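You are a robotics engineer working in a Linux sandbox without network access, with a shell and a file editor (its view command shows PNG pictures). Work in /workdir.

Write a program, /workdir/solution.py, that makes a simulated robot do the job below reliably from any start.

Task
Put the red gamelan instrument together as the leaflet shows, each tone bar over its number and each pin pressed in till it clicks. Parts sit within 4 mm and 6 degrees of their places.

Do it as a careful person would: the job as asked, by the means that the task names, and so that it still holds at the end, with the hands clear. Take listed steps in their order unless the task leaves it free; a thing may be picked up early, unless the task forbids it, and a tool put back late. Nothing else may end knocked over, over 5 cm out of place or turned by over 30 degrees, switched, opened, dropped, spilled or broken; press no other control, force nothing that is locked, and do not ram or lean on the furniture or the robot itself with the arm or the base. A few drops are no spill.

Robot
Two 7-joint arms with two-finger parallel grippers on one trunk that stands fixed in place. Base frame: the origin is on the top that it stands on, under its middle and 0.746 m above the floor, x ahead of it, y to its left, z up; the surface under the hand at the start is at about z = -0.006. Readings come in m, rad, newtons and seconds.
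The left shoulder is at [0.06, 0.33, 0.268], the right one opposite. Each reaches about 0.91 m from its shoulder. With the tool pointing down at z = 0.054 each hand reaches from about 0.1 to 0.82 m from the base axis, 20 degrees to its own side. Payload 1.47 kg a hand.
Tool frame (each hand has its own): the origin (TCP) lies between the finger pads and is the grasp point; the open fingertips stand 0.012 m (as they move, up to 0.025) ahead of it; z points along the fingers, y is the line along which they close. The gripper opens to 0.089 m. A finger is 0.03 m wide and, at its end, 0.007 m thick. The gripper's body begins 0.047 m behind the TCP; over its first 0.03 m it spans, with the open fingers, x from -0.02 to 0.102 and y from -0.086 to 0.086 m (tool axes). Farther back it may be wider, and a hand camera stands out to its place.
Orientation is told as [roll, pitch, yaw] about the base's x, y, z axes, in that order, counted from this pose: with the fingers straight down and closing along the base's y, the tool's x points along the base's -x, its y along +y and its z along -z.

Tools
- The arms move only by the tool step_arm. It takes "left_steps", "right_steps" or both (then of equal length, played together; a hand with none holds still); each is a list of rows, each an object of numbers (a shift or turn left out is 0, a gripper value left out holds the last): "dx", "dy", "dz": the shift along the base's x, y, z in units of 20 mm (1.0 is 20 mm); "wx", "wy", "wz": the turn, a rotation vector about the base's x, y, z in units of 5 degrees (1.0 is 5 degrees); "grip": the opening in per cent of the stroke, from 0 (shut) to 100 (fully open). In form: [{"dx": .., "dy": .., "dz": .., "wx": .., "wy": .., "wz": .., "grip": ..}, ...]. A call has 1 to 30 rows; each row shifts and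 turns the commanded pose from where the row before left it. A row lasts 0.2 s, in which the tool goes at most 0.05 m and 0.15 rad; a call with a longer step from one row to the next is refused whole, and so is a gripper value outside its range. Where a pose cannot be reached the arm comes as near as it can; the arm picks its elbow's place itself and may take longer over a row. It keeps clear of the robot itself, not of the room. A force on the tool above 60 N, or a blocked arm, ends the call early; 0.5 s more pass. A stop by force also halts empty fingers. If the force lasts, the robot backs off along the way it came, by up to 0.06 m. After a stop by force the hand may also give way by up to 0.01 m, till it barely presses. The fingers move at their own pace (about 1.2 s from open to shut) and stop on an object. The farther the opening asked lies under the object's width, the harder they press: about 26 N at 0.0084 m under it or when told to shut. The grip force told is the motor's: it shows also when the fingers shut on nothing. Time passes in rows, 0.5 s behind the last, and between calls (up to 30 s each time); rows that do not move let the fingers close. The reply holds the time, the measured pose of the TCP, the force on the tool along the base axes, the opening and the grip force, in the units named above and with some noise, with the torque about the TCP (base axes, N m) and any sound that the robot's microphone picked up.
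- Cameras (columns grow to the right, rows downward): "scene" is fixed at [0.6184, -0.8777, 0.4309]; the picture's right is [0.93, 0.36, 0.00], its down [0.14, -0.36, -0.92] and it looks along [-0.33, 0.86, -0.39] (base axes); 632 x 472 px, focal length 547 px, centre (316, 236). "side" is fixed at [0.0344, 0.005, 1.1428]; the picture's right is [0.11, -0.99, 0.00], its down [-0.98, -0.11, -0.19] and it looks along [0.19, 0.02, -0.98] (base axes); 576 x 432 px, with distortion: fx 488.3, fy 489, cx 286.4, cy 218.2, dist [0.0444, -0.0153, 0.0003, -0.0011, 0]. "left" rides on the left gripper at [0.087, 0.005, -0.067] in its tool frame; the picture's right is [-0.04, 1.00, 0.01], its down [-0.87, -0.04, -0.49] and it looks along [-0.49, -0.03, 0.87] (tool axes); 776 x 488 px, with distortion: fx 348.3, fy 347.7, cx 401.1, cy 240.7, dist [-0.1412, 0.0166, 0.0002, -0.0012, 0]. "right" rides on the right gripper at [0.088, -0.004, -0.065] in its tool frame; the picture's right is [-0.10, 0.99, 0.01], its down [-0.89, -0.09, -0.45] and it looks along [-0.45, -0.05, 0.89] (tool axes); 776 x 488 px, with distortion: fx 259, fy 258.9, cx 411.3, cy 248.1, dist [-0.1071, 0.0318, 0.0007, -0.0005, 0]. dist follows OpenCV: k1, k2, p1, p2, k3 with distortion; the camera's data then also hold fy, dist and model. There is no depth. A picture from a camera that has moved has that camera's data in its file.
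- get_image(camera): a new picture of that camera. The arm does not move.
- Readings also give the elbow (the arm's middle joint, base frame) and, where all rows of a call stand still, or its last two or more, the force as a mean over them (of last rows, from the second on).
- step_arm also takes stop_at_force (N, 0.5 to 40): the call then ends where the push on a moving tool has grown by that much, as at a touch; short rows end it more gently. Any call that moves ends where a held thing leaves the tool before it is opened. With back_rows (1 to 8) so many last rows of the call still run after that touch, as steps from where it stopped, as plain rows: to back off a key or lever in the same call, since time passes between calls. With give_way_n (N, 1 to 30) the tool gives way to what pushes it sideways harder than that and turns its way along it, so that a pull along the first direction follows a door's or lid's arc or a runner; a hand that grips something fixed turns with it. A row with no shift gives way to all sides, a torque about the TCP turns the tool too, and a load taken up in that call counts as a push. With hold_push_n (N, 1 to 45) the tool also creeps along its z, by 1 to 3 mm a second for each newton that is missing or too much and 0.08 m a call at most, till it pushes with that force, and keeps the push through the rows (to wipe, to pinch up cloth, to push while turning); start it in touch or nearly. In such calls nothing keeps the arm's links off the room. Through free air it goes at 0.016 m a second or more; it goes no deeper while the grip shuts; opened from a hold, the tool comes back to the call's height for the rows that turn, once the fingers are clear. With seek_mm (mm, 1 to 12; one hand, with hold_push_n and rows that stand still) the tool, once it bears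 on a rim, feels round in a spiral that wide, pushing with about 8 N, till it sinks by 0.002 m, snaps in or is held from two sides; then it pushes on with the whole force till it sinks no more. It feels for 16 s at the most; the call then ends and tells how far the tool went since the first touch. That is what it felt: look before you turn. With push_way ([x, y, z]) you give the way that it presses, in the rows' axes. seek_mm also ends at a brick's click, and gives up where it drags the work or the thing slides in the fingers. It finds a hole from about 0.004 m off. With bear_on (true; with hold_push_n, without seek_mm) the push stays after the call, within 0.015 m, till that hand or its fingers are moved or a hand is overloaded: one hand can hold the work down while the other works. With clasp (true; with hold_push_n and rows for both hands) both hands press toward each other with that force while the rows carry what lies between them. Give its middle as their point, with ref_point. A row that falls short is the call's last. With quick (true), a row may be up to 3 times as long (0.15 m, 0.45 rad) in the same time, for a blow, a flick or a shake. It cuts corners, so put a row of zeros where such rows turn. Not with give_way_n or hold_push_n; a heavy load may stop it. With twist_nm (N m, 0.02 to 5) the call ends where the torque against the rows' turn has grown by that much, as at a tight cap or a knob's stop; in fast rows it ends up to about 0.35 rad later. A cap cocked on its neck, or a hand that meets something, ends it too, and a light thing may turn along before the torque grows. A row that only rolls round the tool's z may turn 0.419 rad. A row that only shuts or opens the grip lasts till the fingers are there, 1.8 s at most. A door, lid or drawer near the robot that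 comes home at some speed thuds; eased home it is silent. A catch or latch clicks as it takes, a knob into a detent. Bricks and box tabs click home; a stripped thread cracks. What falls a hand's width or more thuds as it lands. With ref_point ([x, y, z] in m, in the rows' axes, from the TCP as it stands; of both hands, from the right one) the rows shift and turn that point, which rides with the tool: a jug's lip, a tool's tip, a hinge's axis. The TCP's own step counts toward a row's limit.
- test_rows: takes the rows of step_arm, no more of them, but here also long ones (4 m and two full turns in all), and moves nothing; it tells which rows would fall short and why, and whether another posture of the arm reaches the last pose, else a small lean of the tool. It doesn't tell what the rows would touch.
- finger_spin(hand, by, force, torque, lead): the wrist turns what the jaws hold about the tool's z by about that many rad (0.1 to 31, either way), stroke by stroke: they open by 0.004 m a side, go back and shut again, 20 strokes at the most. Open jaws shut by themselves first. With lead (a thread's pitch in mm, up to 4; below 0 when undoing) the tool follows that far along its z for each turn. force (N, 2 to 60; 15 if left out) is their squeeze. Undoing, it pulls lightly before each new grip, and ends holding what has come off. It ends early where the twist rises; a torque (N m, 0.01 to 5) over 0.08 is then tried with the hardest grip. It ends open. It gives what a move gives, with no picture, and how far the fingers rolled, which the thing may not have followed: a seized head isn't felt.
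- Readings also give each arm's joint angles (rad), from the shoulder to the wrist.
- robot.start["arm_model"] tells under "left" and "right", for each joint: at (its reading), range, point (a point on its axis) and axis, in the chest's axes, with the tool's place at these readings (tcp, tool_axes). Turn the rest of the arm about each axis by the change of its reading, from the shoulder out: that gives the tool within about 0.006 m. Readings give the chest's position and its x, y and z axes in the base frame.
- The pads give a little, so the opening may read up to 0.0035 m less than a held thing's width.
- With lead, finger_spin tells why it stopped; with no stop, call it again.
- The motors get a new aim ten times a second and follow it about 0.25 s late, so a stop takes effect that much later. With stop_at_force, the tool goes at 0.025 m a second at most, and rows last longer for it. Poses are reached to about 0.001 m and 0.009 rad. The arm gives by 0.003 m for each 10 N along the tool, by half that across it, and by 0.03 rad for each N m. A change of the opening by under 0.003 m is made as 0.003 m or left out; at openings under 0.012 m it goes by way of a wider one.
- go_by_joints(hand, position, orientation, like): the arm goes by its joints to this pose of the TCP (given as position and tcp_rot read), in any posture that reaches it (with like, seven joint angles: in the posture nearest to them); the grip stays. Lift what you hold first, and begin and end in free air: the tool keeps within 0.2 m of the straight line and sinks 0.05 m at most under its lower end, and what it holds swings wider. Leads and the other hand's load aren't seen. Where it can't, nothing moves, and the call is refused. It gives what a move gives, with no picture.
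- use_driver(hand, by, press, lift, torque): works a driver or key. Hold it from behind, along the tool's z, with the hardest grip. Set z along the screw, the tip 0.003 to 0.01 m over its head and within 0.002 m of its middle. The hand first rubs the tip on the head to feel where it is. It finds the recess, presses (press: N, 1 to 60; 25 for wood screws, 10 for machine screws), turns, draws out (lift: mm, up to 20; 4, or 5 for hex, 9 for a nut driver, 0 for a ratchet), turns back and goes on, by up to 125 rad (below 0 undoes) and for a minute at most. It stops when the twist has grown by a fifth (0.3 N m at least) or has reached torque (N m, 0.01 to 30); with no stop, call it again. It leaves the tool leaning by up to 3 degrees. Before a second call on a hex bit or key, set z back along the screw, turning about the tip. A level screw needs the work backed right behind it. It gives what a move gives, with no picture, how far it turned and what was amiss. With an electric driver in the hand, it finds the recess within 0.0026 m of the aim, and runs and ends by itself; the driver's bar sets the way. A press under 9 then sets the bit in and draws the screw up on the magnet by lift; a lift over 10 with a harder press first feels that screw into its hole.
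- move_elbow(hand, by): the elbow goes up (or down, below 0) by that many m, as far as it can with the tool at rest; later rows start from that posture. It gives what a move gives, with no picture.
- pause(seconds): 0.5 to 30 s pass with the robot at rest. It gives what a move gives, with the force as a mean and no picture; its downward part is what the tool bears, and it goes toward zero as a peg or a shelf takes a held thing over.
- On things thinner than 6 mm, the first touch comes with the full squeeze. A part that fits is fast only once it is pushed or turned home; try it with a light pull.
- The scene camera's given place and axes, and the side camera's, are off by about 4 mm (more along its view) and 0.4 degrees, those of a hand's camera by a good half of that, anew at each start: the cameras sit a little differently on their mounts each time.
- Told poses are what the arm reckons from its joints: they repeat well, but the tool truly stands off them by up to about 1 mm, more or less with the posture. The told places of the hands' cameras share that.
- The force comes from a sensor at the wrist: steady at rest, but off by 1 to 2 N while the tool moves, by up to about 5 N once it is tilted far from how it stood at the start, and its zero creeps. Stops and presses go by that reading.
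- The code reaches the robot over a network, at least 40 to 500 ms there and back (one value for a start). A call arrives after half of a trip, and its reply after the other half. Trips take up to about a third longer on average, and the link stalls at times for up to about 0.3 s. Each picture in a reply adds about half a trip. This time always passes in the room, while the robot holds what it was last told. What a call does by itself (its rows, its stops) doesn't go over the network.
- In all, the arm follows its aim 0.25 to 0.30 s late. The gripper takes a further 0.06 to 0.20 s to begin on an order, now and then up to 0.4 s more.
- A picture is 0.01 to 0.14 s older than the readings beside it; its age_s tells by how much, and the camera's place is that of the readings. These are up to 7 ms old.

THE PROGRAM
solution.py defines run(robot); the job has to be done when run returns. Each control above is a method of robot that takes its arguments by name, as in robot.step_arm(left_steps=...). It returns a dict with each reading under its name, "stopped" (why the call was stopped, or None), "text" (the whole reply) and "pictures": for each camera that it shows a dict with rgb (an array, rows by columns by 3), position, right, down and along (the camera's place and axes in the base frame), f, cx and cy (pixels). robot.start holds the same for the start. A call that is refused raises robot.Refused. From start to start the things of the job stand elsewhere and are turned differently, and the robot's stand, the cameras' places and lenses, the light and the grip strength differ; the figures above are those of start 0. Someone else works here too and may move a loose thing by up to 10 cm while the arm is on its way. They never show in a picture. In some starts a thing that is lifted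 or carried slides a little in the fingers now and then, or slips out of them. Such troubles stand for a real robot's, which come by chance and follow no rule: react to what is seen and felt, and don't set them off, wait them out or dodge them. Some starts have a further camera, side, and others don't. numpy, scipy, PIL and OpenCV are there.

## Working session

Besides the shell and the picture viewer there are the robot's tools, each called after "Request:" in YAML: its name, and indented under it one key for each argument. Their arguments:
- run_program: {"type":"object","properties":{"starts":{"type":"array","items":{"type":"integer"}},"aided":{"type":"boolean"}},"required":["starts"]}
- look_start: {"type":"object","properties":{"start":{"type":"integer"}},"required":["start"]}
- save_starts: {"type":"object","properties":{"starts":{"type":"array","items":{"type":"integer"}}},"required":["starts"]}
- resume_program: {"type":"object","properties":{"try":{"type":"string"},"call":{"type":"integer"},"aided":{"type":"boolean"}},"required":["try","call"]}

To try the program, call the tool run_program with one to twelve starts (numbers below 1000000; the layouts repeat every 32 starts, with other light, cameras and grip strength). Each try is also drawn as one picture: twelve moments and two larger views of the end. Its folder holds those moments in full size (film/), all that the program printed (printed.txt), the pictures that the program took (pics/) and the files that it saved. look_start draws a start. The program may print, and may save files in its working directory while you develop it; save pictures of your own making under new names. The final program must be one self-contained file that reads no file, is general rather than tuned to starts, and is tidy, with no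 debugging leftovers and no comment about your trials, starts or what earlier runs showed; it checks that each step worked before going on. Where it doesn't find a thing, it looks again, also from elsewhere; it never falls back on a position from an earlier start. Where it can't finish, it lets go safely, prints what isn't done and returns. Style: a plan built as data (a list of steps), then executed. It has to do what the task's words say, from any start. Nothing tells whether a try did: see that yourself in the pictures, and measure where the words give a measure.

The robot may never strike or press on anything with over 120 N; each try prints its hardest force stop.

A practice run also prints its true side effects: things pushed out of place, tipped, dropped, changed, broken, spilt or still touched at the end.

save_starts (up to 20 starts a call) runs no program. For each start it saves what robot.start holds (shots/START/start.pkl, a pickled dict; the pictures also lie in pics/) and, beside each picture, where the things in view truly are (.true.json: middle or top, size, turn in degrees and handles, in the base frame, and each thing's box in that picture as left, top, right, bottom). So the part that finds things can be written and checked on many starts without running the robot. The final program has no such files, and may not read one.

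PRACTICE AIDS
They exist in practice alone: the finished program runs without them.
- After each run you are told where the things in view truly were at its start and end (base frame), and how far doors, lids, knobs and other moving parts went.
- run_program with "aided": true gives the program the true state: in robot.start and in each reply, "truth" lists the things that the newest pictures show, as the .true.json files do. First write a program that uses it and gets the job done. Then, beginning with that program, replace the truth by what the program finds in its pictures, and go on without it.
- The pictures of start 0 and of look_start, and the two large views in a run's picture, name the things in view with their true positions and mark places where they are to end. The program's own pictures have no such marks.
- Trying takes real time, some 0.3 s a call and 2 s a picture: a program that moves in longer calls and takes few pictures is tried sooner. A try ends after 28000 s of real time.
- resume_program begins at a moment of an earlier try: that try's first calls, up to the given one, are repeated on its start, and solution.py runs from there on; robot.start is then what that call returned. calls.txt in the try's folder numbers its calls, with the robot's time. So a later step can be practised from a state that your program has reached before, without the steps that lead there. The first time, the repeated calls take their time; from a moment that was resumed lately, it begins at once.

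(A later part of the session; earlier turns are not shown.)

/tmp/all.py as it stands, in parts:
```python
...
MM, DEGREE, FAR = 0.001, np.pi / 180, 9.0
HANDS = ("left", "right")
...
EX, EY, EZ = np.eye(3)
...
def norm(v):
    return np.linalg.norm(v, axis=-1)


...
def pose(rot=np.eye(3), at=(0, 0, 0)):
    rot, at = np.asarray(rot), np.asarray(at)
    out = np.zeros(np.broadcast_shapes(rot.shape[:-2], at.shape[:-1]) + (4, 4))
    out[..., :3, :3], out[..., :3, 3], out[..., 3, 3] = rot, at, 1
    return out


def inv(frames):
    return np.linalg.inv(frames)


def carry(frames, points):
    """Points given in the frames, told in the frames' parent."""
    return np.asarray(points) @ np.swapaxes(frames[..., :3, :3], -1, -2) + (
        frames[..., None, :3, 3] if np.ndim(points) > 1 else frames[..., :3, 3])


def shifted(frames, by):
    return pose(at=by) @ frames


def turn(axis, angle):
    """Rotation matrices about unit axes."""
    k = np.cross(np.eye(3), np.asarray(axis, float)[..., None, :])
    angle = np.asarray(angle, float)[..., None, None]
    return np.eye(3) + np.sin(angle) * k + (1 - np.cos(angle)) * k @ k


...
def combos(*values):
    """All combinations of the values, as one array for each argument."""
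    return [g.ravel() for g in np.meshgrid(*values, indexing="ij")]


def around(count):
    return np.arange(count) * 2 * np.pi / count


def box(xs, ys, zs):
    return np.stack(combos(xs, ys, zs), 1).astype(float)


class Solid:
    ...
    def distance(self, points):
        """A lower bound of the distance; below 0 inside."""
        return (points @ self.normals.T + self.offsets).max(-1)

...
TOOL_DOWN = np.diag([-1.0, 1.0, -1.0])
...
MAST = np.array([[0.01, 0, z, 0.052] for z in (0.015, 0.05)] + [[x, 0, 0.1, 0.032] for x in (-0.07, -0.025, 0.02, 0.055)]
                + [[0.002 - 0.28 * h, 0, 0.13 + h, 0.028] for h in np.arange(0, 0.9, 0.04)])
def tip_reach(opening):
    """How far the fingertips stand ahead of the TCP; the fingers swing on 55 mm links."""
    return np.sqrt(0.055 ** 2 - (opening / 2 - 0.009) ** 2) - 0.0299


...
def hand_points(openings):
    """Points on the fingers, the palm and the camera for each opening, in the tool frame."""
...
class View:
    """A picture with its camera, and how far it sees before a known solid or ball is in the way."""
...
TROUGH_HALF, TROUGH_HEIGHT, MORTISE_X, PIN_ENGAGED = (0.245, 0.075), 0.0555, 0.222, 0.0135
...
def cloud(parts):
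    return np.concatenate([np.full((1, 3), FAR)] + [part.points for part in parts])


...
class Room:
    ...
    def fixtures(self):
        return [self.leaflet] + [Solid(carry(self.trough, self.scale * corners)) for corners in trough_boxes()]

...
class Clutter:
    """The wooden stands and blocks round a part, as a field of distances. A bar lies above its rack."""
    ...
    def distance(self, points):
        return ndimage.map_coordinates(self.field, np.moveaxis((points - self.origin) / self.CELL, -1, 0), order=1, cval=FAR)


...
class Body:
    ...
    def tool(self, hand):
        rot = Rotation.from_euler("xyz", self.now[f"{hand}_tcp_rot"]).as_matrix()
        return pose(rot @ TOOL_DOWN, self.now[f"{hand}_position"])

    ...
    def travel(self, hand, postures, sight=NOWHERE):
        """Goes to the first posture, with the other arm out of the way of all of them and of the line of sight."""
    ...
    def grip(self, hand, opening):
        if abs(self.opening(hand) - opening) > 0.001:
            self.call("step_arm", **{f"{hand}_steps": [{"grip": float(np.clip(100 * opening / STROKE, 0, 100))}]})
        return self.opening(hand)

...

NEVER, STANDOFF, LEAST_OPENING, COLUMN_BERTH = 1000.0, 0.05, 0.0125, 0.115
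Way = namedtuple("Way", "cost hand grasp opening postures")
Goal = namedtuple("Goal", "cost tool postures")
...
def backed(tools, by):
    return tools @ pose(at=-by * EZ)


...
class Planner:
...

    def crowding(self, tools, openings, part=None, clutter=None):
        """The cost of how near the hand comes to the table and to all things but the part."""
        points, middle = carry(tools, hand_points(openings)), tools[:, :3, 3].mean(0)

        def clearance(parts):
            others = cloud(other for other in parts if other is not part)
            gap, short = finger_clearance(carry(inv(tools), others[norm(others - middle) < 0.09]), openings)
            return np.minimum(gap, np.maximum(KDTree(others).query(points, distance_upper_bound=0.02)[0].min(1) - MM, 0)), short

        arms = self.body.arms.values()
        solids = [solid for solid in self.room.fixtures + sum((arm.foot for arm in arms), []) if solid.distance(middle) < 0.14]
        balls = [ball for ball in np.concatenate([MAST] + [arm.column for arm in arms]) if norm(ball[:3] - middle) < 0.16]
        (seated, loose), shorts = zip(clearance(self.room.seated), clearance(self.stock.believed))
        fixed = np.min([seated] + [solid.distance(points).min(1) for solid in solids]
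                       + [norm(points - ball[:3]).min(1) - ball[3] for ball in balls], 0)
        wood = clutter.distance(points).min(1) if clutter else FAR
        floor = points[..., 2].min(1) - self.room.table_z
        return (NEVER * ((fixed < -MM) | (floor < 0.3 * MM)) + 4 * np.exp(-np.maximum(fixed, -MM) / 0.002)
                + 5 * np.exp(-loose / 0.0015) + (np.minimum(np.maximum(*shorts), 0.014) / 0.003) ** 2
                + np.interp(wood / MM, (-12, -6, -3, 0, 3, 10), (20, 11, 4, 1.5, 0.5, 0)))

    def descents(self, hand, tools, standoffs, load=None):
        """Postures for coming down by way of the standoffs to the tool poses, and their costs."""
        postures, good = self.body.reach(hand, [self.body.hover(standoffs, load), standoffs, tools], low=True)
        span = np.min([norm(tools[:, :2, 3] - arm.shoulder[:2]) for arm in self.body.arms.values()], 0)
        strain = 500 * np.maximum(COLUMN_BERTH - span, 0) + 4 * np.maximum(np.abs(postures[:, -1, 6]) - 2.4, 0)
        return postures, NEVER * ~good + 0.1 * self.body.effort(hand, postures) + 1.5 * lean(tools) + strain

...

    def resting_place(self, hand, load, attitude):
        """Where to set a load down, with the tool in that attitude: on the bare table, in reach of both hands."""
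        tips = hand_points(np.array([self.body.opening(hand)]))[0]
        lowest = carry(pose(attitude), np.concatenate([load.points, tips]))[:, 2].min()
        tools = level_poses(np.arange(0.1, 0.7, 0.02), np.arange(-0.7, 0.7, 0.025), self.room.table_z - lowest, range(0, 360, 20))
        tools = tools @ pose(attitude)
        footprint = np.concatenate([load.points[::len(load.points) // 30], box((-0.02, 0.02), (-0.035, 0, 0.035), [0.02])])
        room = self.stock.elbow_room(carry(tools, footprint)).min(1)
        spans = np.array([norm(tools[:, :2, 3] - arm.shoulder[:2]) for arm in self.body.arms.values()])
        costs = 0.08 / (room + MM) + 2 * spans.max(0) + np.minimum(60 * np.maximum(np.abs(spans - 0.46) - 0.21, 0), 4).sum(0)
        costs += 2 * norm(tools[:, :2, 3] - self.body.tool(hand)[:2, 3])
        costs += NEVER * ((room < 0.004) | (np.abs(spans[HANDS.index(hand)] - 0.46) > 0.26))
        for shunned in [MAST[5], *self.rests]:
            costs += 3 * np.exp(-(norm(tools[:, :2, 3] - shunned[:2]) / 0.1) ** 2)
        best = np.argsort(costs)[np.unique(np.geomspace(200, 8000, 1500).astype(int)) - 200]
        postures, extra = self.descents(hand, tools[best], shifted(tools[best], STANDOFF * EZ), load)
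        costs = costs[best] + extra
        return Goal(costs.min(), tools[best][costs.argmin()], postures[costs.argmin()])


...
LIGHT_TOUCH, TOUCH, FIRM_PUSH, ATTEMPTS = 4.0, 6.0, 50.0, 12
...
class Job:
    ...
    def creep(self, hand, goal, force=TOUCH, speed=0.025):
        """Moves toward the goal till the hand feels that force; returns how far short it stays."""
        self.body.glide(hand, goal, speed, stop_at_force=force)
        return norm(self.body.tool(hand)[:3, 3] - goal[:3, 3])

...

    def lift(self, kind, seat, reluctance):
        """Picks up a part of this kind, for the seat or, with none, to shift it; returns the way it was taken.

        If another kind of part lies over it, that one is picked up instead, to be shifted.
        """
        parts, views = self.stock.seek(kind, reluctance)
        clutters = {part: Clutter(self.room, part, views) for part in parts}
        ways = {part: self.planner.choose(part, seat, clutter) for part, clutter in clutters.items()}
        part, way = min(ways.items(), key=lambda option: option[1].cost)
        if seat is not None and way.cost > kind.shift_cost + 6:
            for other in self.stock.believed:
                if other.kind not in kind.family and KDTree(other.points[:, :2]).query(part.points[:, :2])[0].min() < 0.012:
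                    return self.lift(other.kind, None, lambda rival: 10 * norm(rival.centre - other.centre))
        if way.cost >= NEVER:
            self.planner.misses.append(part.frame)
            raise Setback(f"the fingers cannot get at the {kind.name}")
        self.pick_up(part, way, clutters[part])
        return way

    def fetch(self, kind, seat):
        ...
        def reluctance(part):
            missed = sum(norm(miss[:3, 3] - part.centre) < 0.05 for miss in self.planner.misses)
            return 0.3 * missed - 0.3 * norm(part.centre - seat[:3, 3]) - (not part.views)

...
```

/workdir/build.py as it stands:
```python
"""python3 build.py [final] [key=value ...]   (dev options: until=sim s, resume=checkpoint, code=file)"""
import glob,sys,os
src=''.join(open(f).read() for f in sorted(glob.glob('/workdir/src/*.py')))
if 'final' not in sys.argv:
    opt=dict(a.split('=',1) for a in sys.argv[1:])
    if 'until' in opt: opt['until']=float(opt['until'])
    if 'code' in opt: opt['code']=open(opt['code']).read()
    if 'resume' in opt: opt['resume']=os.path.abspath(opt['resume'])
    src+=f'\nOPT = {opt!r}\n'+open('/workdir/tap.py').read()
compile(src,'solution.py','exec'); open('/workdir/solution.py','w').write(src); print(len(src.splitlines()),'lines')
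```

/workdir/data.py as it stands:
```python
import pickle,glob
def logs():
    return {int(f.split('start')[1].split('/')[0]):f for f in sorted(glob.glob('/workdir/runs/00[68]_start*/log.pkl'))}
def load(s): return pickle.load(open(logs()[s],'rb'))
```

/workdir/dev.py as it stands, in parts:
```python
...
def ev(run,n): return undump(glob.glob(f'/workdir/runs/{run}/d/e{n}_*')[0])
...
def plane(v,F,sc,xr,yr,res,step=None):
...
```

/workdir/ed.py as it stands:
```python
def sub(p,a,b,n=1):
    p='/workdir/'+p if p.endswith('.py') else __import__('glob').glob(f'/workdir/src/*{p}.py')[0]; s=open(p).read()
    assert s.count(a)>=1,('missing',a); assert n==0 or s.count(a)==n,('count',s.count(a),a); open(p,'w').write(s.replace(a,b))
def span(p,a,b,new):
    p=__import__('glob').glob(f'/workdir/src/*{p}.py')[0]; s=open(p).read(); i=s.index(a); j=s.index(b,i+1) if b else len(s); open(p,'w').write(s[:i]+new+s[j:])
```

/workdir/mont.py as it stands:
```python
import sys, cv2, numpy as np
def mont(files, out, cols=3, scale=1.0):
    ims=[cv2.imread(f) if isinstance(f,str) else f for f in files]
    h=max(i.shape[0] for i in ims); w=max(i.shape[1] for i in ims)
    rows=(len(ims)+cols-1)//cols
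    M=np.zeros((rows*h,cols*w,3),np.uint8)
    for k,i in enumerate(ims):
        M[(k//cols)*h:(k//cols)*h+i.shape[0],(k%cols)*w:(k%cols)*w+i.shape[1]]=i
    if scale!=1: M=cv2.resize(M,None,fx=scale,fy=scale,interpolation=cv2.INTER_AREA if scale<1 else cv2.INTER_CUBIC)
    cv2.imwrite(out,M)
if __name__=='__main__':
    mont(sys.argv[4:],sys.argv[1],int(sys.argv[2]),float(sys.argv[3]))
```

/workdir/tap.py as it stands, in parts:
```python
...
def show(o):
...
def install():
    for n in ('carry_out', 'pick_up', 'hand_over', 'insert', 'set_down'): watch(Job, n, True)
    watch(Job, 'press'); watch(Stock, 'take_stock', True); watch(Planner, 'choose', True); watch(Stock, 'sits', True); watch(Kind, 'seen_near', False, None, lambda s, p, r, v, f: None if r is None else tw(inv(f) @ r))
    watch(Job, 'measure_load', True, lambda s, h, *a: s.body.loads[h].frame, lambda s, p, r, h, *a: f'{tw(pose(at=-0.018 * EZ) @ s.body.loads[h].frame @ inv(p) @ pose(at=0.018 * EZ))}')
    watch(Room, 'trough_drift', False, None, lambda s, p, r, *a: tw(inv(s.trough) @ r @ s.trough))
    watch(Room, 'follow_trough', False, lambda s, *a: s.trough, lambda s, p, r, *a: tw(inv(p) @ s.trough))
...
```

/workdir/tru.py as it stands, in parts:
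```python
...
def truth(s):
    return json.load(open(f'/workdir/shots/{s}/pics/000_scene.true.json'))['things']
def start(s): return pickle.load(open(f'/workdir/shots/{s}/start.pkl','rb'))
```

View /workdir/v/a.png

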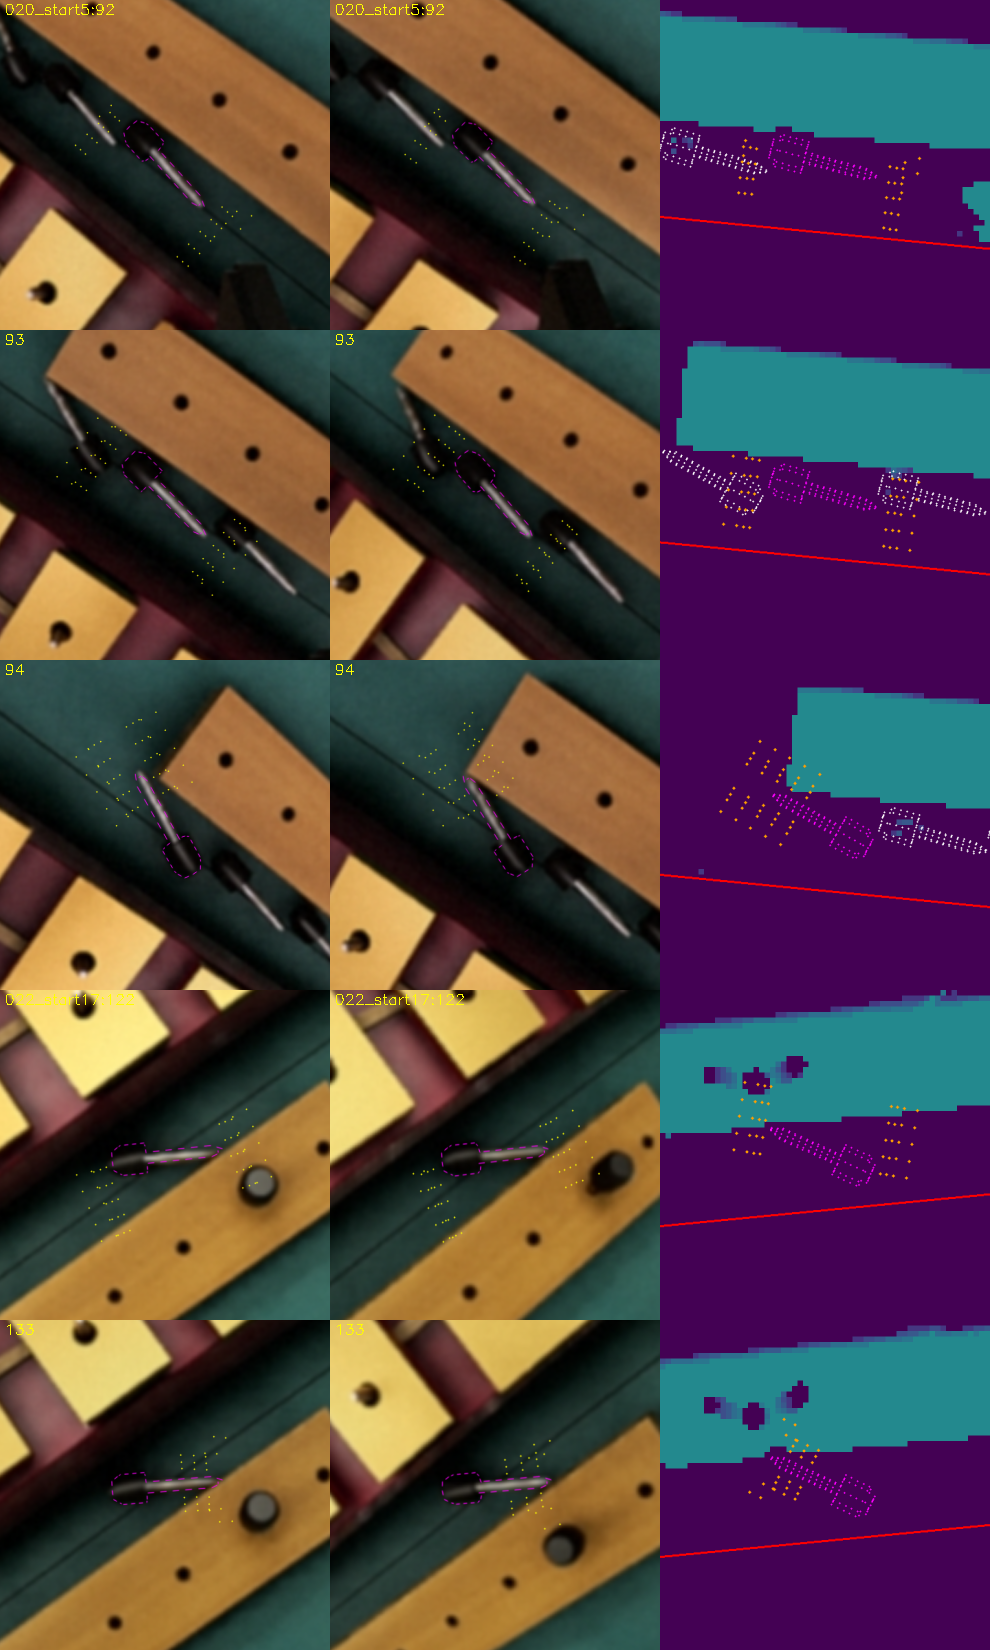

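```bash
cd /workdir && cat src/30_trough.py; ls shots | tr '\n' ' '; ls shots/5 shots/5/pics; python3 - <<'E'
import json,glob
f=glob.glob('/workdir/shots/5/pics/*scene*.true.json')[0]
d=json.load(open(f))
L=d if isinstance(d,list) else d.get('things',d)
for t in L: print({k:(v if not isinstance(v,list) else [round(x,3) if isinstance(x,float) else x for x in v]) for k,v in t.items() if k!='box'})
E
```

```text
# --------------------------------------------------------------------------
# The things' shapes at scale 1. The trough's frame lies in the middle of its
# top: x runs from place 1 to place 7, y from the sockets to the posts.
# --------------------------------------------------------------------------

TROUGH_HALF, TROUGH_HEIGHT, MORTISE_X, PIN_ENGAGED = (0.245, 0.075), 0.0555, 0.222, 0.0135
BAR_X = (np.arange(7) - 3) * 0.058
BAR_HOLE_Y = np.linspace(0.054, 0.033, 7)


def trough_shape():
    pits = [rectangle(0.1997, 0.0138, 0.02)]
    pits += [rectangle(0.009, 0.0141, 0.005) + [x, 0, 0] for x in (-MORTISE_X, MORTISE_X)]
    pits += [rectangle(0.0027, 0.0027, 0.003) + [x, -y, 0] for x, y in zip(BAR_X, BAR_HOLE_Y)]
    rope = rectangle(0.196, 0.0031, 0.018) + [0, 0, 0.0037]
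    ropes = [rope + side * (0.0335 - 0.0604 * rope[..., :1]) * EY for side in (1, -1)]
    return Shape([(rectangle(*TROUGH_HALF, 0.015), Paint(2 * RED), 0.02, 0, False),
                  (np.concatenate(pits), Paint(-2 * RED), 0.003, 0, False),
                  (np.concatenate(ropes), Paint(2 * GREEN), 0.003, 0, False)])


TROUGH = trough_shape()
TROUGH_TOP = Shape([(rectangle(*TROUGH_HALF, 0.04), Paint(RED - GREEN), 0.015, 0, False),
                    (rectangle(*TROUGH_HALF, 0.04), Paint(RED), 0.015, 0, False)])
LEAFLET = Shape([(rectangle(0.21, 0.151, 0.03) + 0.151 * EY, Paint(RED + 0.5 * BLUE), 0.008, 0, False)])
LEAFLET_SLOPE = 60 * DEGREE
PAPER = np.array([0.043, 0.017, -0.06])
TABLE_HALF = (0.425, 0.65)
TABLE = Shape([(rectangle(*TABLE_HALF, 0.04), Paint((-3, 1.5, 1.5)), 0.03, 0, False)])


def trough_boxes():
    """The trough's body, its front shelf, the two cradles and the posts."""
    return ([box((-0.245, 0.245), (-0.075, 0.075), (-0.07, 0)), box((-0.085, 0.085), (-0.127, 0), (-0.07, -0.042))]
            + [box((x - 0.005, x + 0.005), (-0.121, -0.095), (-0.07, -0.014)) for x in (-0.035, 0.035)]
            + [box((-0.003, 0.003), (-0.003, 0.003), (0, 0.023)) + [x, y, 0] for x, y in zip(BAR_X, BAR_HOLE_Y)])


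0 1 10 11 12 13 14 15 16 17 18 19 2 20 21 22 23 24 25 26 27 28 29 3 30 31 4 49 5 56 6 7 8 9 shots/5:
pics
start.pkl

shots/5/pics:
000_left.json
000_left.png
000_left.true.json
000_right.json
000_right.png
000_right.true.json
000_scene.json
000_scene.png
000_scene.true.json
000_side.json
000_side.png
000_side.true.json
{'name': 'saron trough', 'centre': [0.306, 0.183, 0.037], 'size': [0.481, 0.196, 0.077], 'yaw': -96.0, 'tilt': 0, 'foot_top_z': [-0.002, 0.075]}
{'name': 'tone bar', 'centre': [0.155, -0.166, 0.023], 'size': [0.037, 0.157, 0.008], 'yaw': 152.0, 'tilt': 0, 'foot_top_z': [0.019, 0.027]}
{'name': 'tone bar', 'centre': [0.374, 0.555, 0.023], 'size': [0.037, 0.15, 0.008], 'yaw': -174.0, 'tilt': 0, 'foot_top_z': [0.019, 0.027]}
{'name': 'tone bar', 'centre': [0.244, -0.207, 0.023], 'size': [0.037, 0.143, 0.008], 'yaw': -14.0, 'tilt': 0, 'foot_top_z': [0.019, 0.027]}
{'name': 'tone bar', 'centre': [0.223, 0.553, 0.023], 'size': [0.037, 0.137, 0.008], 'yaw': -177.0, 'tilt': 0, 'foot_top_z': [0.019, 0.027]}
{'name': 'tone bar', 'centre': [0.305, 0.542, 0.023], 'size': [0.037, 0.13, 0.008], 'yaw': -11.0, 'tilt': 0, 'foot_top_z': [0.019, 0.027]}
{'name': 'tone bar', 'centre': [0.111, -0.131, 0.023], 'size': [0.037, 0.123, 0.008], 'yaw': 150.0, 'tilt': 0, 'foot_top_z': [0.019, 0.027]}
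{'name': 'tone bar', 'centre': [0.442, 0.549, 0.023], 'size': [0.037, 0.116, 0.008], 'yaw': -174.0, 'tilt': 0, 'foot_top_z': [0.019, 0.027]}
{'name': 'end scroll', 'centre': [0.588, 0.495, 0.018], 'size': [0.054, 0.039, 0.092], 'yaw': 179.0, 'tilt': 90, 'foot_top_z': [-0.002, 0.038]}
{'name': 'end scroll', 'centre': [0.149, 0.078, 0.018], 'size': [0.054, 0.039, 0.092], 'yaw': -163.0, 'tilt': 90, 'foot_top_z': [-0.002, 0.038]}
{'name': 'wooden mallet', 'centre': [0.351, -0.203, 0.027], 'size': [0.177, 0.035, 0.035], 'yaw': -75.0, 'tilt': 0, 'foot_top_z': [0.009, 0.044]}
{'name': 'bar pin', 'centre': [0.439, 0.225, 0.006], 'size': [0.015, 0.015, 0.049], 'yaw': 164.0, 'tilt': 90, 'foot_top_z': [-0.003, 0.014]}
{'name': 'bar pin', 'centre': [0.511, 0.026, 0.006], 'size': [0.015, 0.015, 0.049], 'yaw': -61.0, 'tilt': 90, 'foot_top_z': [-0.002, 0.013]}
{'name': 'bar pin', 'centre': [0.543, 0.274, 0.006], 'size': [0.015, 0.015, 0.049], 'yaw': -86.0, 'tilt': 90, 'foot_top_z': [-0.002, 0.013]}
{'name': 'bar pin', 'centre': [0.463, 0.018, 0.006], 'size': [0.015, 0.015, 0.049], 'yaw': 7.0, 'tilt': 90, 'foot_top_z': [-0.002, 0.013]}
{'name': 'bar pin', 'centre': [0.446, 0.276, 0.006], 'size': [0.015, 0.015, 0.049], 'yaw': 59.0, 'tilt': 90, 'foot_top_z': [-0.002, 0.013]}
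```

```bash
cd /workdir && cat dev.py | cut -c1-200 | head -70; ls shots/*/pics/000_side.png | wc -l
```

```text
import glob,pickle,sys,time
from data import *
from mont import mont
_src=''.join(open(f).read() for f in sorted(glob.glob('/workdir/src/*.py')))+'\nOPT = {}\n'+open('/workdir/tap.py').read()
open('/tmp/all.py','w').write(_src); exec(compile(_src,'/tmp/all.py','exec'))
def ev(run,n): return undump(glob.glob(f'/workdir/runs/{run}/d/e{n}_*')[0])
def evs(run,name): return sorted(glob.glob(f'/workdir/runs/{run}/d/e*_{name}.gz'),key=lambda f:(f.split('/')[3],int(f.split('/e')[-1].split('_')[0])))
np.set_printoptions(precision=3,suppress=True,linewidth=170)
def tool_of(st,h): return pose(Rotation.from_euler('xyz',st[h+'_tcp_rot']).as_matrix()@TOOL_DOWN,st[h+'_position'])
def views_of(s):
    L=load(s); st0=pickle.load(open(f'/workdir/shots/{s}/start.pkl','rb')); arms={h:Arm(h,st0) for h in HANDS}; out=[]
    for p in L:
        st=p['state']; h=p['cam']; o=OTHER[h]
        balls=np.concatenate([MAST]+[a.column for a in arms.values()]+[arms[k].link_balls(np.array([st[k+'_joint angles']]))[0] for k in HANDS]+[place_balls(tool_of(st,o),hand_balls(0.089))])
        v=View(h,p,[Solid(carry(tool_of(st,h),b)) for b in hand_boxes(st[h+'_gripper_width'],0.003)],balls); v.tag=p['tag']; v.raw=p['rgb']; v.state=st; out.append(v)
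    import tru
    return out,tru.truth(s)
def draw(v,segs,scale=2,col=(255,255,255),im=None):
    if im is None: im=cv2.resize(np.ascontiguousarray(v.rgb[...,::-1].astype(np.uint8)),None,fx=scale,fy=scale,interpolation=cv2.INTER_CUBIC)
    P=((v.project(segs)+0.5)*scale-0.5)*16
    for (a,b),ok in zip(P.astype(int),v.sees(segs.mean(1))):
        if ok and a.min()>0 and b.min()>0: cv2.line(im,tuple(a),tuple(((a+b)//2)),col,1,cv2.LINE_AA,4)
    return im
def crop(v,im,p,r,scale=2,out=None):
    c=v.project(np.asarray(p))*scale; r=int(r/norm(p-v.eye)*v.focal[0]*scale)
    c=cv2.getRectSubPix(im,(2*r,2*r),tuple(np.clip(c,0,np.array(im.shape[1::-1])-1).astype(float)))
    return c if out is None else cv2.resize(c,(out,out),interpolation=cv2.INTER_CUBIC if out>2*r else cv2.INTER_AREA)
def quick_cal(V,t):
    sc=t['size'][0]/0.49; yaw=np.radians(t['yaw'])
    F=pose(turn(EZ,yaw),[*t['centre'][:2],t['foot_top_z'][0]+0.0555*sc])@pose(at=[0,0.025*sc,0])
    def model(p,v):
        k=5+6*HANDS.index(v.camera)
        return carry(v.frame@inv(nudge(p[k:k+6]))@inv(v.frame)@F@pose(turn(EZ,p[3])*(sc+p[4]),p[:3]),TROUGH.segments)
    m=[2*MM,2*MM,3*MM,.005,.005,.005]
    p,q=fit_edges(V,model,TROUGH.paint.tint,[.01,.01,.01,.03,.002]+m+m,[8,6,4,3,2,2])
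    for v in V: k=5+6*HANDS.index(v.camera); v.frame=v.frame@nudge(p[k:k+6])
    return F@pose(turn(EZ,p[3]),p[:3]),sc+p[4]
def plane(v,F,sc,xr,yr,res,step=None):
    xs=np.arange(xr[0],xr[1],res); ys=np.arange(yr[1],yr[0],-res)
    X=carry(F,np.stack([*np.meshgrid(xs,ys),np.zeros((len(ys),len(xs)))],-1)*MM*sc); uv=v.project(X).astype(np.float32)
    im=cv2.remap(np.ascontiguousarray(v.raw[...,::-1]),uv[...,0],uv[...,1],cv2.INTER_CUBIC)
    if step:
        for x in np.arange(np.ceil(xr[0]/step)*step,xr[1],step):
            c=int(round((x-xr[0])/res)); im[::5,min(c,im.shape[1]-1)]=255; cv2.putText(im,f'{x:.0f}',(c,10),0,0.35,(0,255,255),1)
        for y in np.arange(np.ceil(yr[0]/step)*step,yr[1],step):
            r=int(round((yr[1]-y)/res)); im[min(r,im.shape[0]-1),::5]=255; cv2.putText(im,f'{y:.0f}',(0,r),0,0.35,(0,255,255),1)
    return im
import os
def prepared(s):
    f=f'/tmp/prep{s}.pkl'
    if os.path.exists(f):
        D,tr,F,sc=pickle.load(open(f,'rb')); V=[]
        for d in D:
            v=View.__new__(View); v.__dict__.update(d); v.rgb=cv2.GaussianBlur(v.raw.astype(np.float32),(0,0),0.6); v.log=np.log(v.rgb+12); V.append(v)
        return V,tr,F,sc
    import tru
    V,tr=views_of(s); room=Room(); O=[v for v in V if v.tag=='over']; room.find_trough(O); room.find_furniture(O,[Arm(h,tru.start(s)) for h in HANDS])
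    for v in V: v.block(room.screens)
    room.calibrate(V); F,sc=room.trough,room.scale
    pickle.dump(([{k:x for k,x in v.__dict__.items() if k not in('rgb','log')} for v in V],tr,F,sc),open(f,'wb')); return V,tr,F,sc
def pic(run,n):
    return cv2.imdecode(pickle.load(open(f'/workdir/runs/{run}/d/v{n}.pkl','rb'))[1]['rgb'],1)[...,::-1].copy()
def over(v,parts,scale=1,im=None,col=(255,0,255)):
    for p in parts: im=draw(v,p.kind.shape.edges(p.frame,v.eye),scale,col,im)
    return im
def raw_view(run,n,job):
    cam,p=pickle.load(open(f'/workdir/runs/{run}/d/v{n}.pkl','rb')); p['rgb']=cv2.imdecode(p['rgb'],1); v=View(cam,p,[],MAST[:1]); v.raw=p['rgb']
    if cam in job.room.camera_fixes: v.correct(*job.room.camera_fixes[cam])
    return v
34
```

```bash
cd /workdir && cat > exp/back.py <<'E'
from dev import *
import json
ims=[]
for s in range(32):
    st=pickle.load(open(f'/workdir/shots/{s}/start.pkl','rb')); p=st['pictures']['side']; v=View('side',p,[],MAST[:1]); v.raw=p['rgb']
    d=json.load(open(f'/workdir/shots/{s}/pics/000_scene.true.json')); L=d if isinstance(d,list) else d.get('things',d); t=L[0]
    sc=t['size'][0]/0.49; F=pose(turn(EZ,np.radians(t['yaw'])),[*t['centre'][:2],t['foot_top_z'][0]+0.02*sc])@pose(at=[0,0.025*sc,0])
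    im=plane(v,F,sc,(-260,260),(40,290),1.3); im=np.clip((im/255.)**0.7*255,0,255).astype(np.uint8); cv2.putText(im,str(s),(4,18),0,0.6,(0,255,255),2); ims.append(im)
mont(ims,'v/a.png',4)
E
./py exp/back.py
```

```text
(no output)
```

View /workdir/v/a.png

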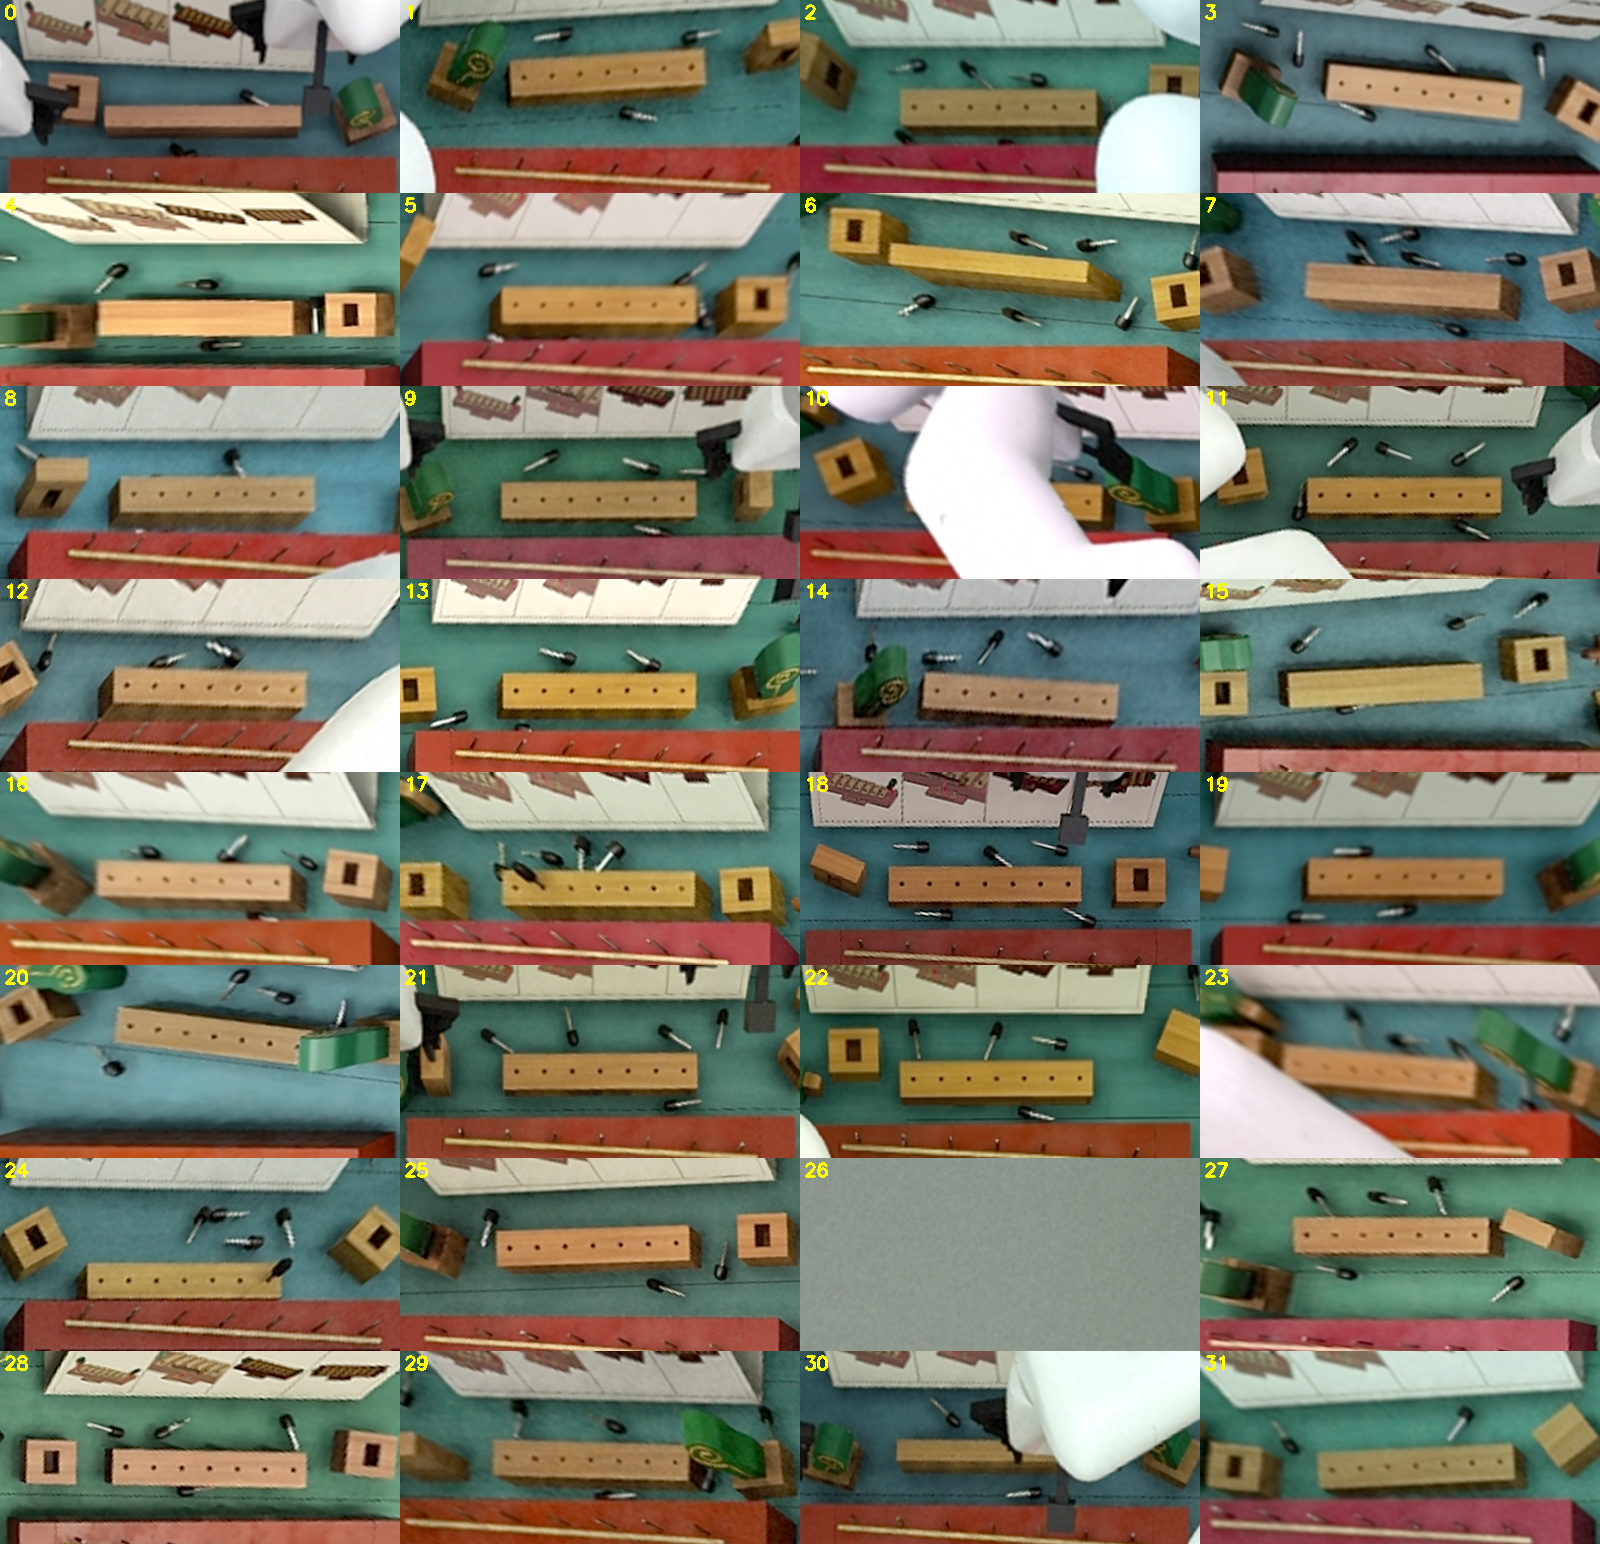

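```bash
cd /workdir && cat src/00_geometry.py | sed -n 1,135p
```

```text
import itertools
from collections import Counter, namedtuple
from contextlib import suppress

import cv2
import numpy as np
from scipy import ndimage
from scipy.spatial import ConvexHull, KDTree
from scipy.spatial.transform import Rotation

MM, DEGREE, FAR = 0.001, np.pi / 180, 9.0
HANDS = ("left", "right")
OTHER = {"left": "right", "right": "left"}
EX, EY, EZ = np.eye(3)


class Setback(Exception):
    """A step did not work out; it may be tried again. This uses up so many of its attempts."""
    attempts = 1


class Missing(Setback):
    """A part was not found anywhere on the table."""
    attempts = 4


class Slip(Setback):
    """A part has left the hand that held it."""


class NoWay(Setback):
    """An arm cannot get to where it was to go."""


# --------------------------------------------------------------------------
# Geometry. Poses are 4 x 4 matrices; all helpers take stacks of them, too.
# --------------------------------------------------------------------------

def norm(v):
    return np.linalg.norm(v, axis=-1)


def unit(v):
    v = np.asarray(v, float)
    return v / np.maximum(norm(v), 1e-12)[..., None]


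def pose(rot=np.eye(3), at=(0, 0, 0)):
    rot, at = np.asarray(rot), np.asarray(at)
    out = np.zeros(np.broadcast_shapes(rot.shape[:-2], at.shape[:-1]) + (4, 4))
    out[..., :3, :3], out[..., :3, 3], out[..., 3, 3] = rot, at, 1
    return out


def inv(frames):
    return np.linalg.inv(frames)


def carry(frames, points):
    """Points given in the frames, told in the frames' parent."""
    return np.asarray(points) @ np.swapaxes(frames[..., :3, :3], -1, -2) + (
        frames[..., None, :3, 3] if np.ndim(points) > 1 else frames[..., :3, 3])


def shifted(frames, by):
    return pose(at=by) @ frames


def turn(axis, angle):
    """Rotation matrices about unit axes."""
    k = np.cross(np.eye(3), np.asarray(axis, float)[..., None, :])
    angle = np.asarray(angle, float)[..., None, None]
    return np.eye(3) + np.sin(angle) * k + (1 - np.cos(angle)) * k @ k


def axes(z, x):
    """Rotation matrices with the given z axis and an x axis as near as can be to x."""
    z = unit(z)
    y = unit(np.cross(z, x))
    return np.stack(np.broadcast_arrays(np.cross(y, z), y, z), -1)


def nudge(twist):
    """The pose that shifts by twist[:3] and turns by the rotation vector twist[3:6]."""
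    return pose(turn(unit(twist[..., 3:6]), norm(twist[..., 3:6])), twist[..., :3])


def twist_between(start, goal):
    """The shift and the rotation vector, in the room's axes, that take one pose to another."""
    return np.r_[goal[:3, 3] - start[:3, 3], Rotation.from_matrix(goal[:3, :3] @ start[:3, :3].T).as_rotvec()]


def heading(angle):
    return np.stack([np.cos(angle), np.sin(angle), np.zeros_like(angle)], -1)


def angle_between(a, b):
    trace = np.sum(a[..., :3, :3] * b[..., :3, :3], axis=(-1, -2))
    return np.arccos(np.clip((trace - 1) / 2, -1, 1))


def combos(*values):
    """All combinations of the values, as one array for each argument."""
    return [g.ravel() for g in np.meshgrid(*values, indexing="ij")]


def around(count):
    return np.arange(count) * 2 * np.pi / count


def box(xs, ys, zs):
    return np.stack(combos(xs, ys, zs), 1).astype(float)


class Solid:
    """A convex body, given by points."""

    def __init__(self, points):
        hull = ConvexHull(points)
        self.corners = np.asarray(points)[hull.vertices]
        planes = np.unique(hull.equations.round(6), axis=0)
        self.normals, self.offsets = planes[:, :3], planes[:, 3]

    def distance(self, points):
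        """A lower bound of the distance; below 0 inside."""
        return (points @ self.normals.T + self.offsets).max(-1)

    def hit(self, eye, rays):
        """How far each ray goes before it meets the body."""
        slope = rays @ self.normals.T
        cross = -(self.normals @ eye + self.offsets) / np.where(np.abs(slope) < 1e-9, 1e-9, slope)
        enter, leave = np.where(slope < 0, cross, 0).max(-1), np.where(slope >= 0, cross, FAR).min(-1)
        return np.where(np.maximum(enter, 0) < leave, enter, FAR)
```

```bash
cd /workdir && cat > /tmp/e.py <<'E'
from ed import *
sub('planner','(-12, -6, -3, 0, 3, 10), (20, 11, 4, 1.5, 0.5, 0))','(-12, -6, -3, 0, 3, 10), (26, 16, 7, 2, 0.6, 0))')
sub('planner','''    def crowding(self''','''    def missed(self, part):
        """How many tries at this part have failed."""
        return sum(norm(miss[:3, 3] - part.centre) < 0.05 for miss in self.misses)

    def crowding(self''')
sub('planner','''    def resting_place(self''','''    def wedging(self, part, clutter):
        """The hand, and its goal, for getting shut fingers between the trough and a long block that hems the part in."""
        trough, side = self.room.trough, TROUGH_HALF[1] * self.room.scale
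        x, y, _ = carry(inv(trough), part.centre)
        feet = trough @ pose(at=box(x + np.linspace(-0.06, 0.06, 7), [side], [self.room.table_z - trough[2, 3]]))
        feet = feet[(clutter.distance(carry(feet, box((-0.045, 0, 0.045), [LANE], [0.012]))) < 0).all(1)]
        if not (0 < y - side < LANE and len(feet)):
            return None, Goal(NEVER, None, None)
        out, up, yaw, slant = combos(np.arange(9, 22, 1.5) * MM, (0.004, 0.017), around(4), (0, -0.13, -0.26))
        tips = feet[:, None] @ pose(turn(EX, slant) @ turn(EZ, yaw) @ TOOL_DOWN, np.c_[0 * out, out, up])
        tools = backed(tips.reshape(-1, 4, 4), tip_reach(0))
        costs, options = self.crowding(tools, np.zeros(len(tools)), None, clutter) + 100 * (tools[:, 2, 3] - tools[0, 2, 3]), []
        for hand in HANDS:
            postures, extra = self.descents(hand, tools, backed(tools, STANDOFF))
            best = np.argmin(costs + extra)
            options.append((hand, Goal((costs + extra)[best], tools[best], postures[best])))
        return min(options, key=lambda option: option[1].cost)

    def resting_place(self''')
sub('planner','NEVER, STANDOFF, LEAST_OPENING, COLUMN_BERTH = 1000.0, 0.05, 0.0125, 0.115','NEVER, STANDOFF, LEAST_OPENING, COLUMN_BERTH, LANE = 1000.0, 0.05, 0.0125, 0.115, 0.047')
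sub('job','''    def lift(self, kind''','''    def make_room(self, part, clutter):
        """Slides the pins' block back by a finger's breadth if it hems the part in; tells whether it did."""
        body, back, (hand, goal) = self.body, self.room.trough[:3, 1], self.planner.wedging(part, clutter)
        if goal.cost >= NEVER or self.attempts["make room"] >= 3:
            return False
        self.attempts["make room"] += 1
        body.travel(hand, goal.postures)
        body.grip(hand, 0)
        if self.creep(hand, backed(goal.tool, STANDOFF)) < 0.005 and self.creep(hand, goal.tool, LIGHT_TOUCH) < 0.004:
            self.creep(hand, shifted(goal.tool, 0.026 * back), TOUCH, 0.01)
            self.creep(hand, shifted(body.tool(hand), -0.004 * back))
        self.creep(hand, backed(body.tool(hand), STANDOFF), 20)
        return True

    def lift(self, kind''')
sub('job','if seat is not None and way.cost > kind.shift_cost + 6:','if seat is not None and way.cost + 3 * self.planner.missed(part) > kind.shift_cost + 6:')
sub('job','''10 * norm(rival.centre - other.centre))
''','''10 * norm(rival.centre - other.centre))
            if self.make_room(part, clutters[part]):
                return self.lift(kind, seat, reluctance)
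''')
sub('job','''            missed = sum(norm(miss[:3, 3] - part.centre) < 0.05 for miss in self.planner.misses)
            return 0.3 * missed - 0.3 * norm(part.centre - seat[:3, 3]) - (not part.views)''','''            hemmed_in = self.room.fixtures[1].distance(part.centre) < LANE
            return 0.3 * (self.planner.missed(part) + hemmed_in - norm(part.centre - seat[:3, 3])) - (not part.views)''')
E
PYTHONPATH=. python3 /tmp/e.py
sed -i "s/for n in ('carry_out', 'pick_up', 'hand_over', 'insert', 'set_down'): watch/for n in ('carry_out', 'pick_up', 'hand_over', 'insert', 'set_down', 'make_room'): watch/" tap.py
cat > exp/wedge.py <<'E'
from dev import *
for a in sys.argv[1:]:
    r,e=a.split(':') if ':' in a else (r,a); c=ev(r,e); job=c['job']; part=c['args'][0]; room=job.room
    cl=Clutter(room,part,part.views); t=time.time(); hand,g=job.planner.wedging(part,cl)
    if not hand: print(a,'none'); continue
    T=inv(room.trough)@g.tool; P=carry(g.tool,hand_points(np.zeros(1))[0])
    print(a,hand,show(g),'pin',carry(inv(room.trough),part.centre)*1e3,'tip',(carry(T,tip_reach(0)*EZ)-[0,0.075*room.scale,room.table_z-room.trough[2,3]])*1e3,'y',T[:3,1],
      f'clut {cl.distance(P).min()*1e3:.1f} fix {min(s.distance(P).min() for s in room.fixtures)*1e3:.1f} seated {KDTree(cloud(room.seated)).query(P)[0].min()*1e3-1:.1f} {time.time()-t:.1f}s')
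E
./py exp/wedge.py 020_start5:92 93 94 022_start17:122 133 018_start12:118 018_start24:94 018_start0:125 126
```

```text
020_start5:92 left Goal(0.7 lean 0) pin [ -5.433 105.375 -47.154] tip [34.567 21.     4.   ] y [ 1. -0.  0.] clut 6.5 fix 5.5 seated 7.2 1.7s
93 left Goal(2.0 lean 15) pin [-55.207 103.367 -47.154] tip [ 4.793 15.    17.   ] y [ 0.     0.966 -0.257] clut 12.6 fix 6.7 seated 6.3 1.2s
94 left Goal(6.8 lean 7) pin [-105.639  104.675  -47.154] tip [-65.639  12.     17.   ] y [ 0.     0.992 -0.13 ] clut 10.8 fix 1.8 seated 2.4 0.5s
022_start17:122 left Goal(1.1 lean 0) pin [-50.256 100.748 -47.661] tip [-30.256  21.      4.   ] y [-1.  0.  0.] clut 2.8 fix 5.5 seated 6.6 1.0s
133 left Goal(1.0 lean 0) pin [-50.558 101.139 -47.661] tip [-10.558  21.      4.   ] y [-1.  0.  0.] clut 2.9 fix 5.5 seated 6.5 0.8s
018_start12:118 right Goal(0.6 lean 0) pin [ 25.625 102.303 -44.682] tip [65.625 21.     4.   ] y [-1.  0.  0.] clut 7.1 fix 5.5 seated 9.7 0.3s
018_start24:94 none
018_start0:125 left Goal(0.9 lean 7) pin [-29.975  95.888 -39.523] tip [10.025 21.     4.   ] y [ 1. -0.  0.] clut 5.0 fix 5.6 seated 8.6 1.0s
126 left Goal(1.0 lean 7) pin [-34.641  93.035 -50.565] tip [25.359 21.     4.   ] y [ 1. -0.  0.] clut 4.2 fix 5.6 seated 11.6 0.3s
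```

```bash
cd /workdir && ./py exp/why.py 018_start24:94 018_start0:125 2>&1 | cut -c1-200; python3 build.py until=2300
```

```text
018_start24:94 <pin [158.456 309.516   3.014] 0.94> -> Way(10.5 left use 2 c 2.8 w 15 o 21) 1.8s
     Way(5.0 left use 2 c 2.8 w 15 o 21) seated 3.8 fix 4.2 foot 11.9 loose 345.5 clut 16.5 floor 2.3 lean 35 y [-0.77  0.64 -0.  ] x -9
018_start0:125 <pin [419.257  46.237  13.51 ] 0.79> -> Way(34.2 left use 2 c 1.7 w 15 o 27) 1.4s
     Way(28.7 left use 2 c 1.7 w 15 o 27) seated 4.7 fix 7.2 foot 258.1 loose 4.6 clut -16.0 floor 1.5 lean 11 y [ 0.97  0.   -0.24] x -16
2089 lines
```

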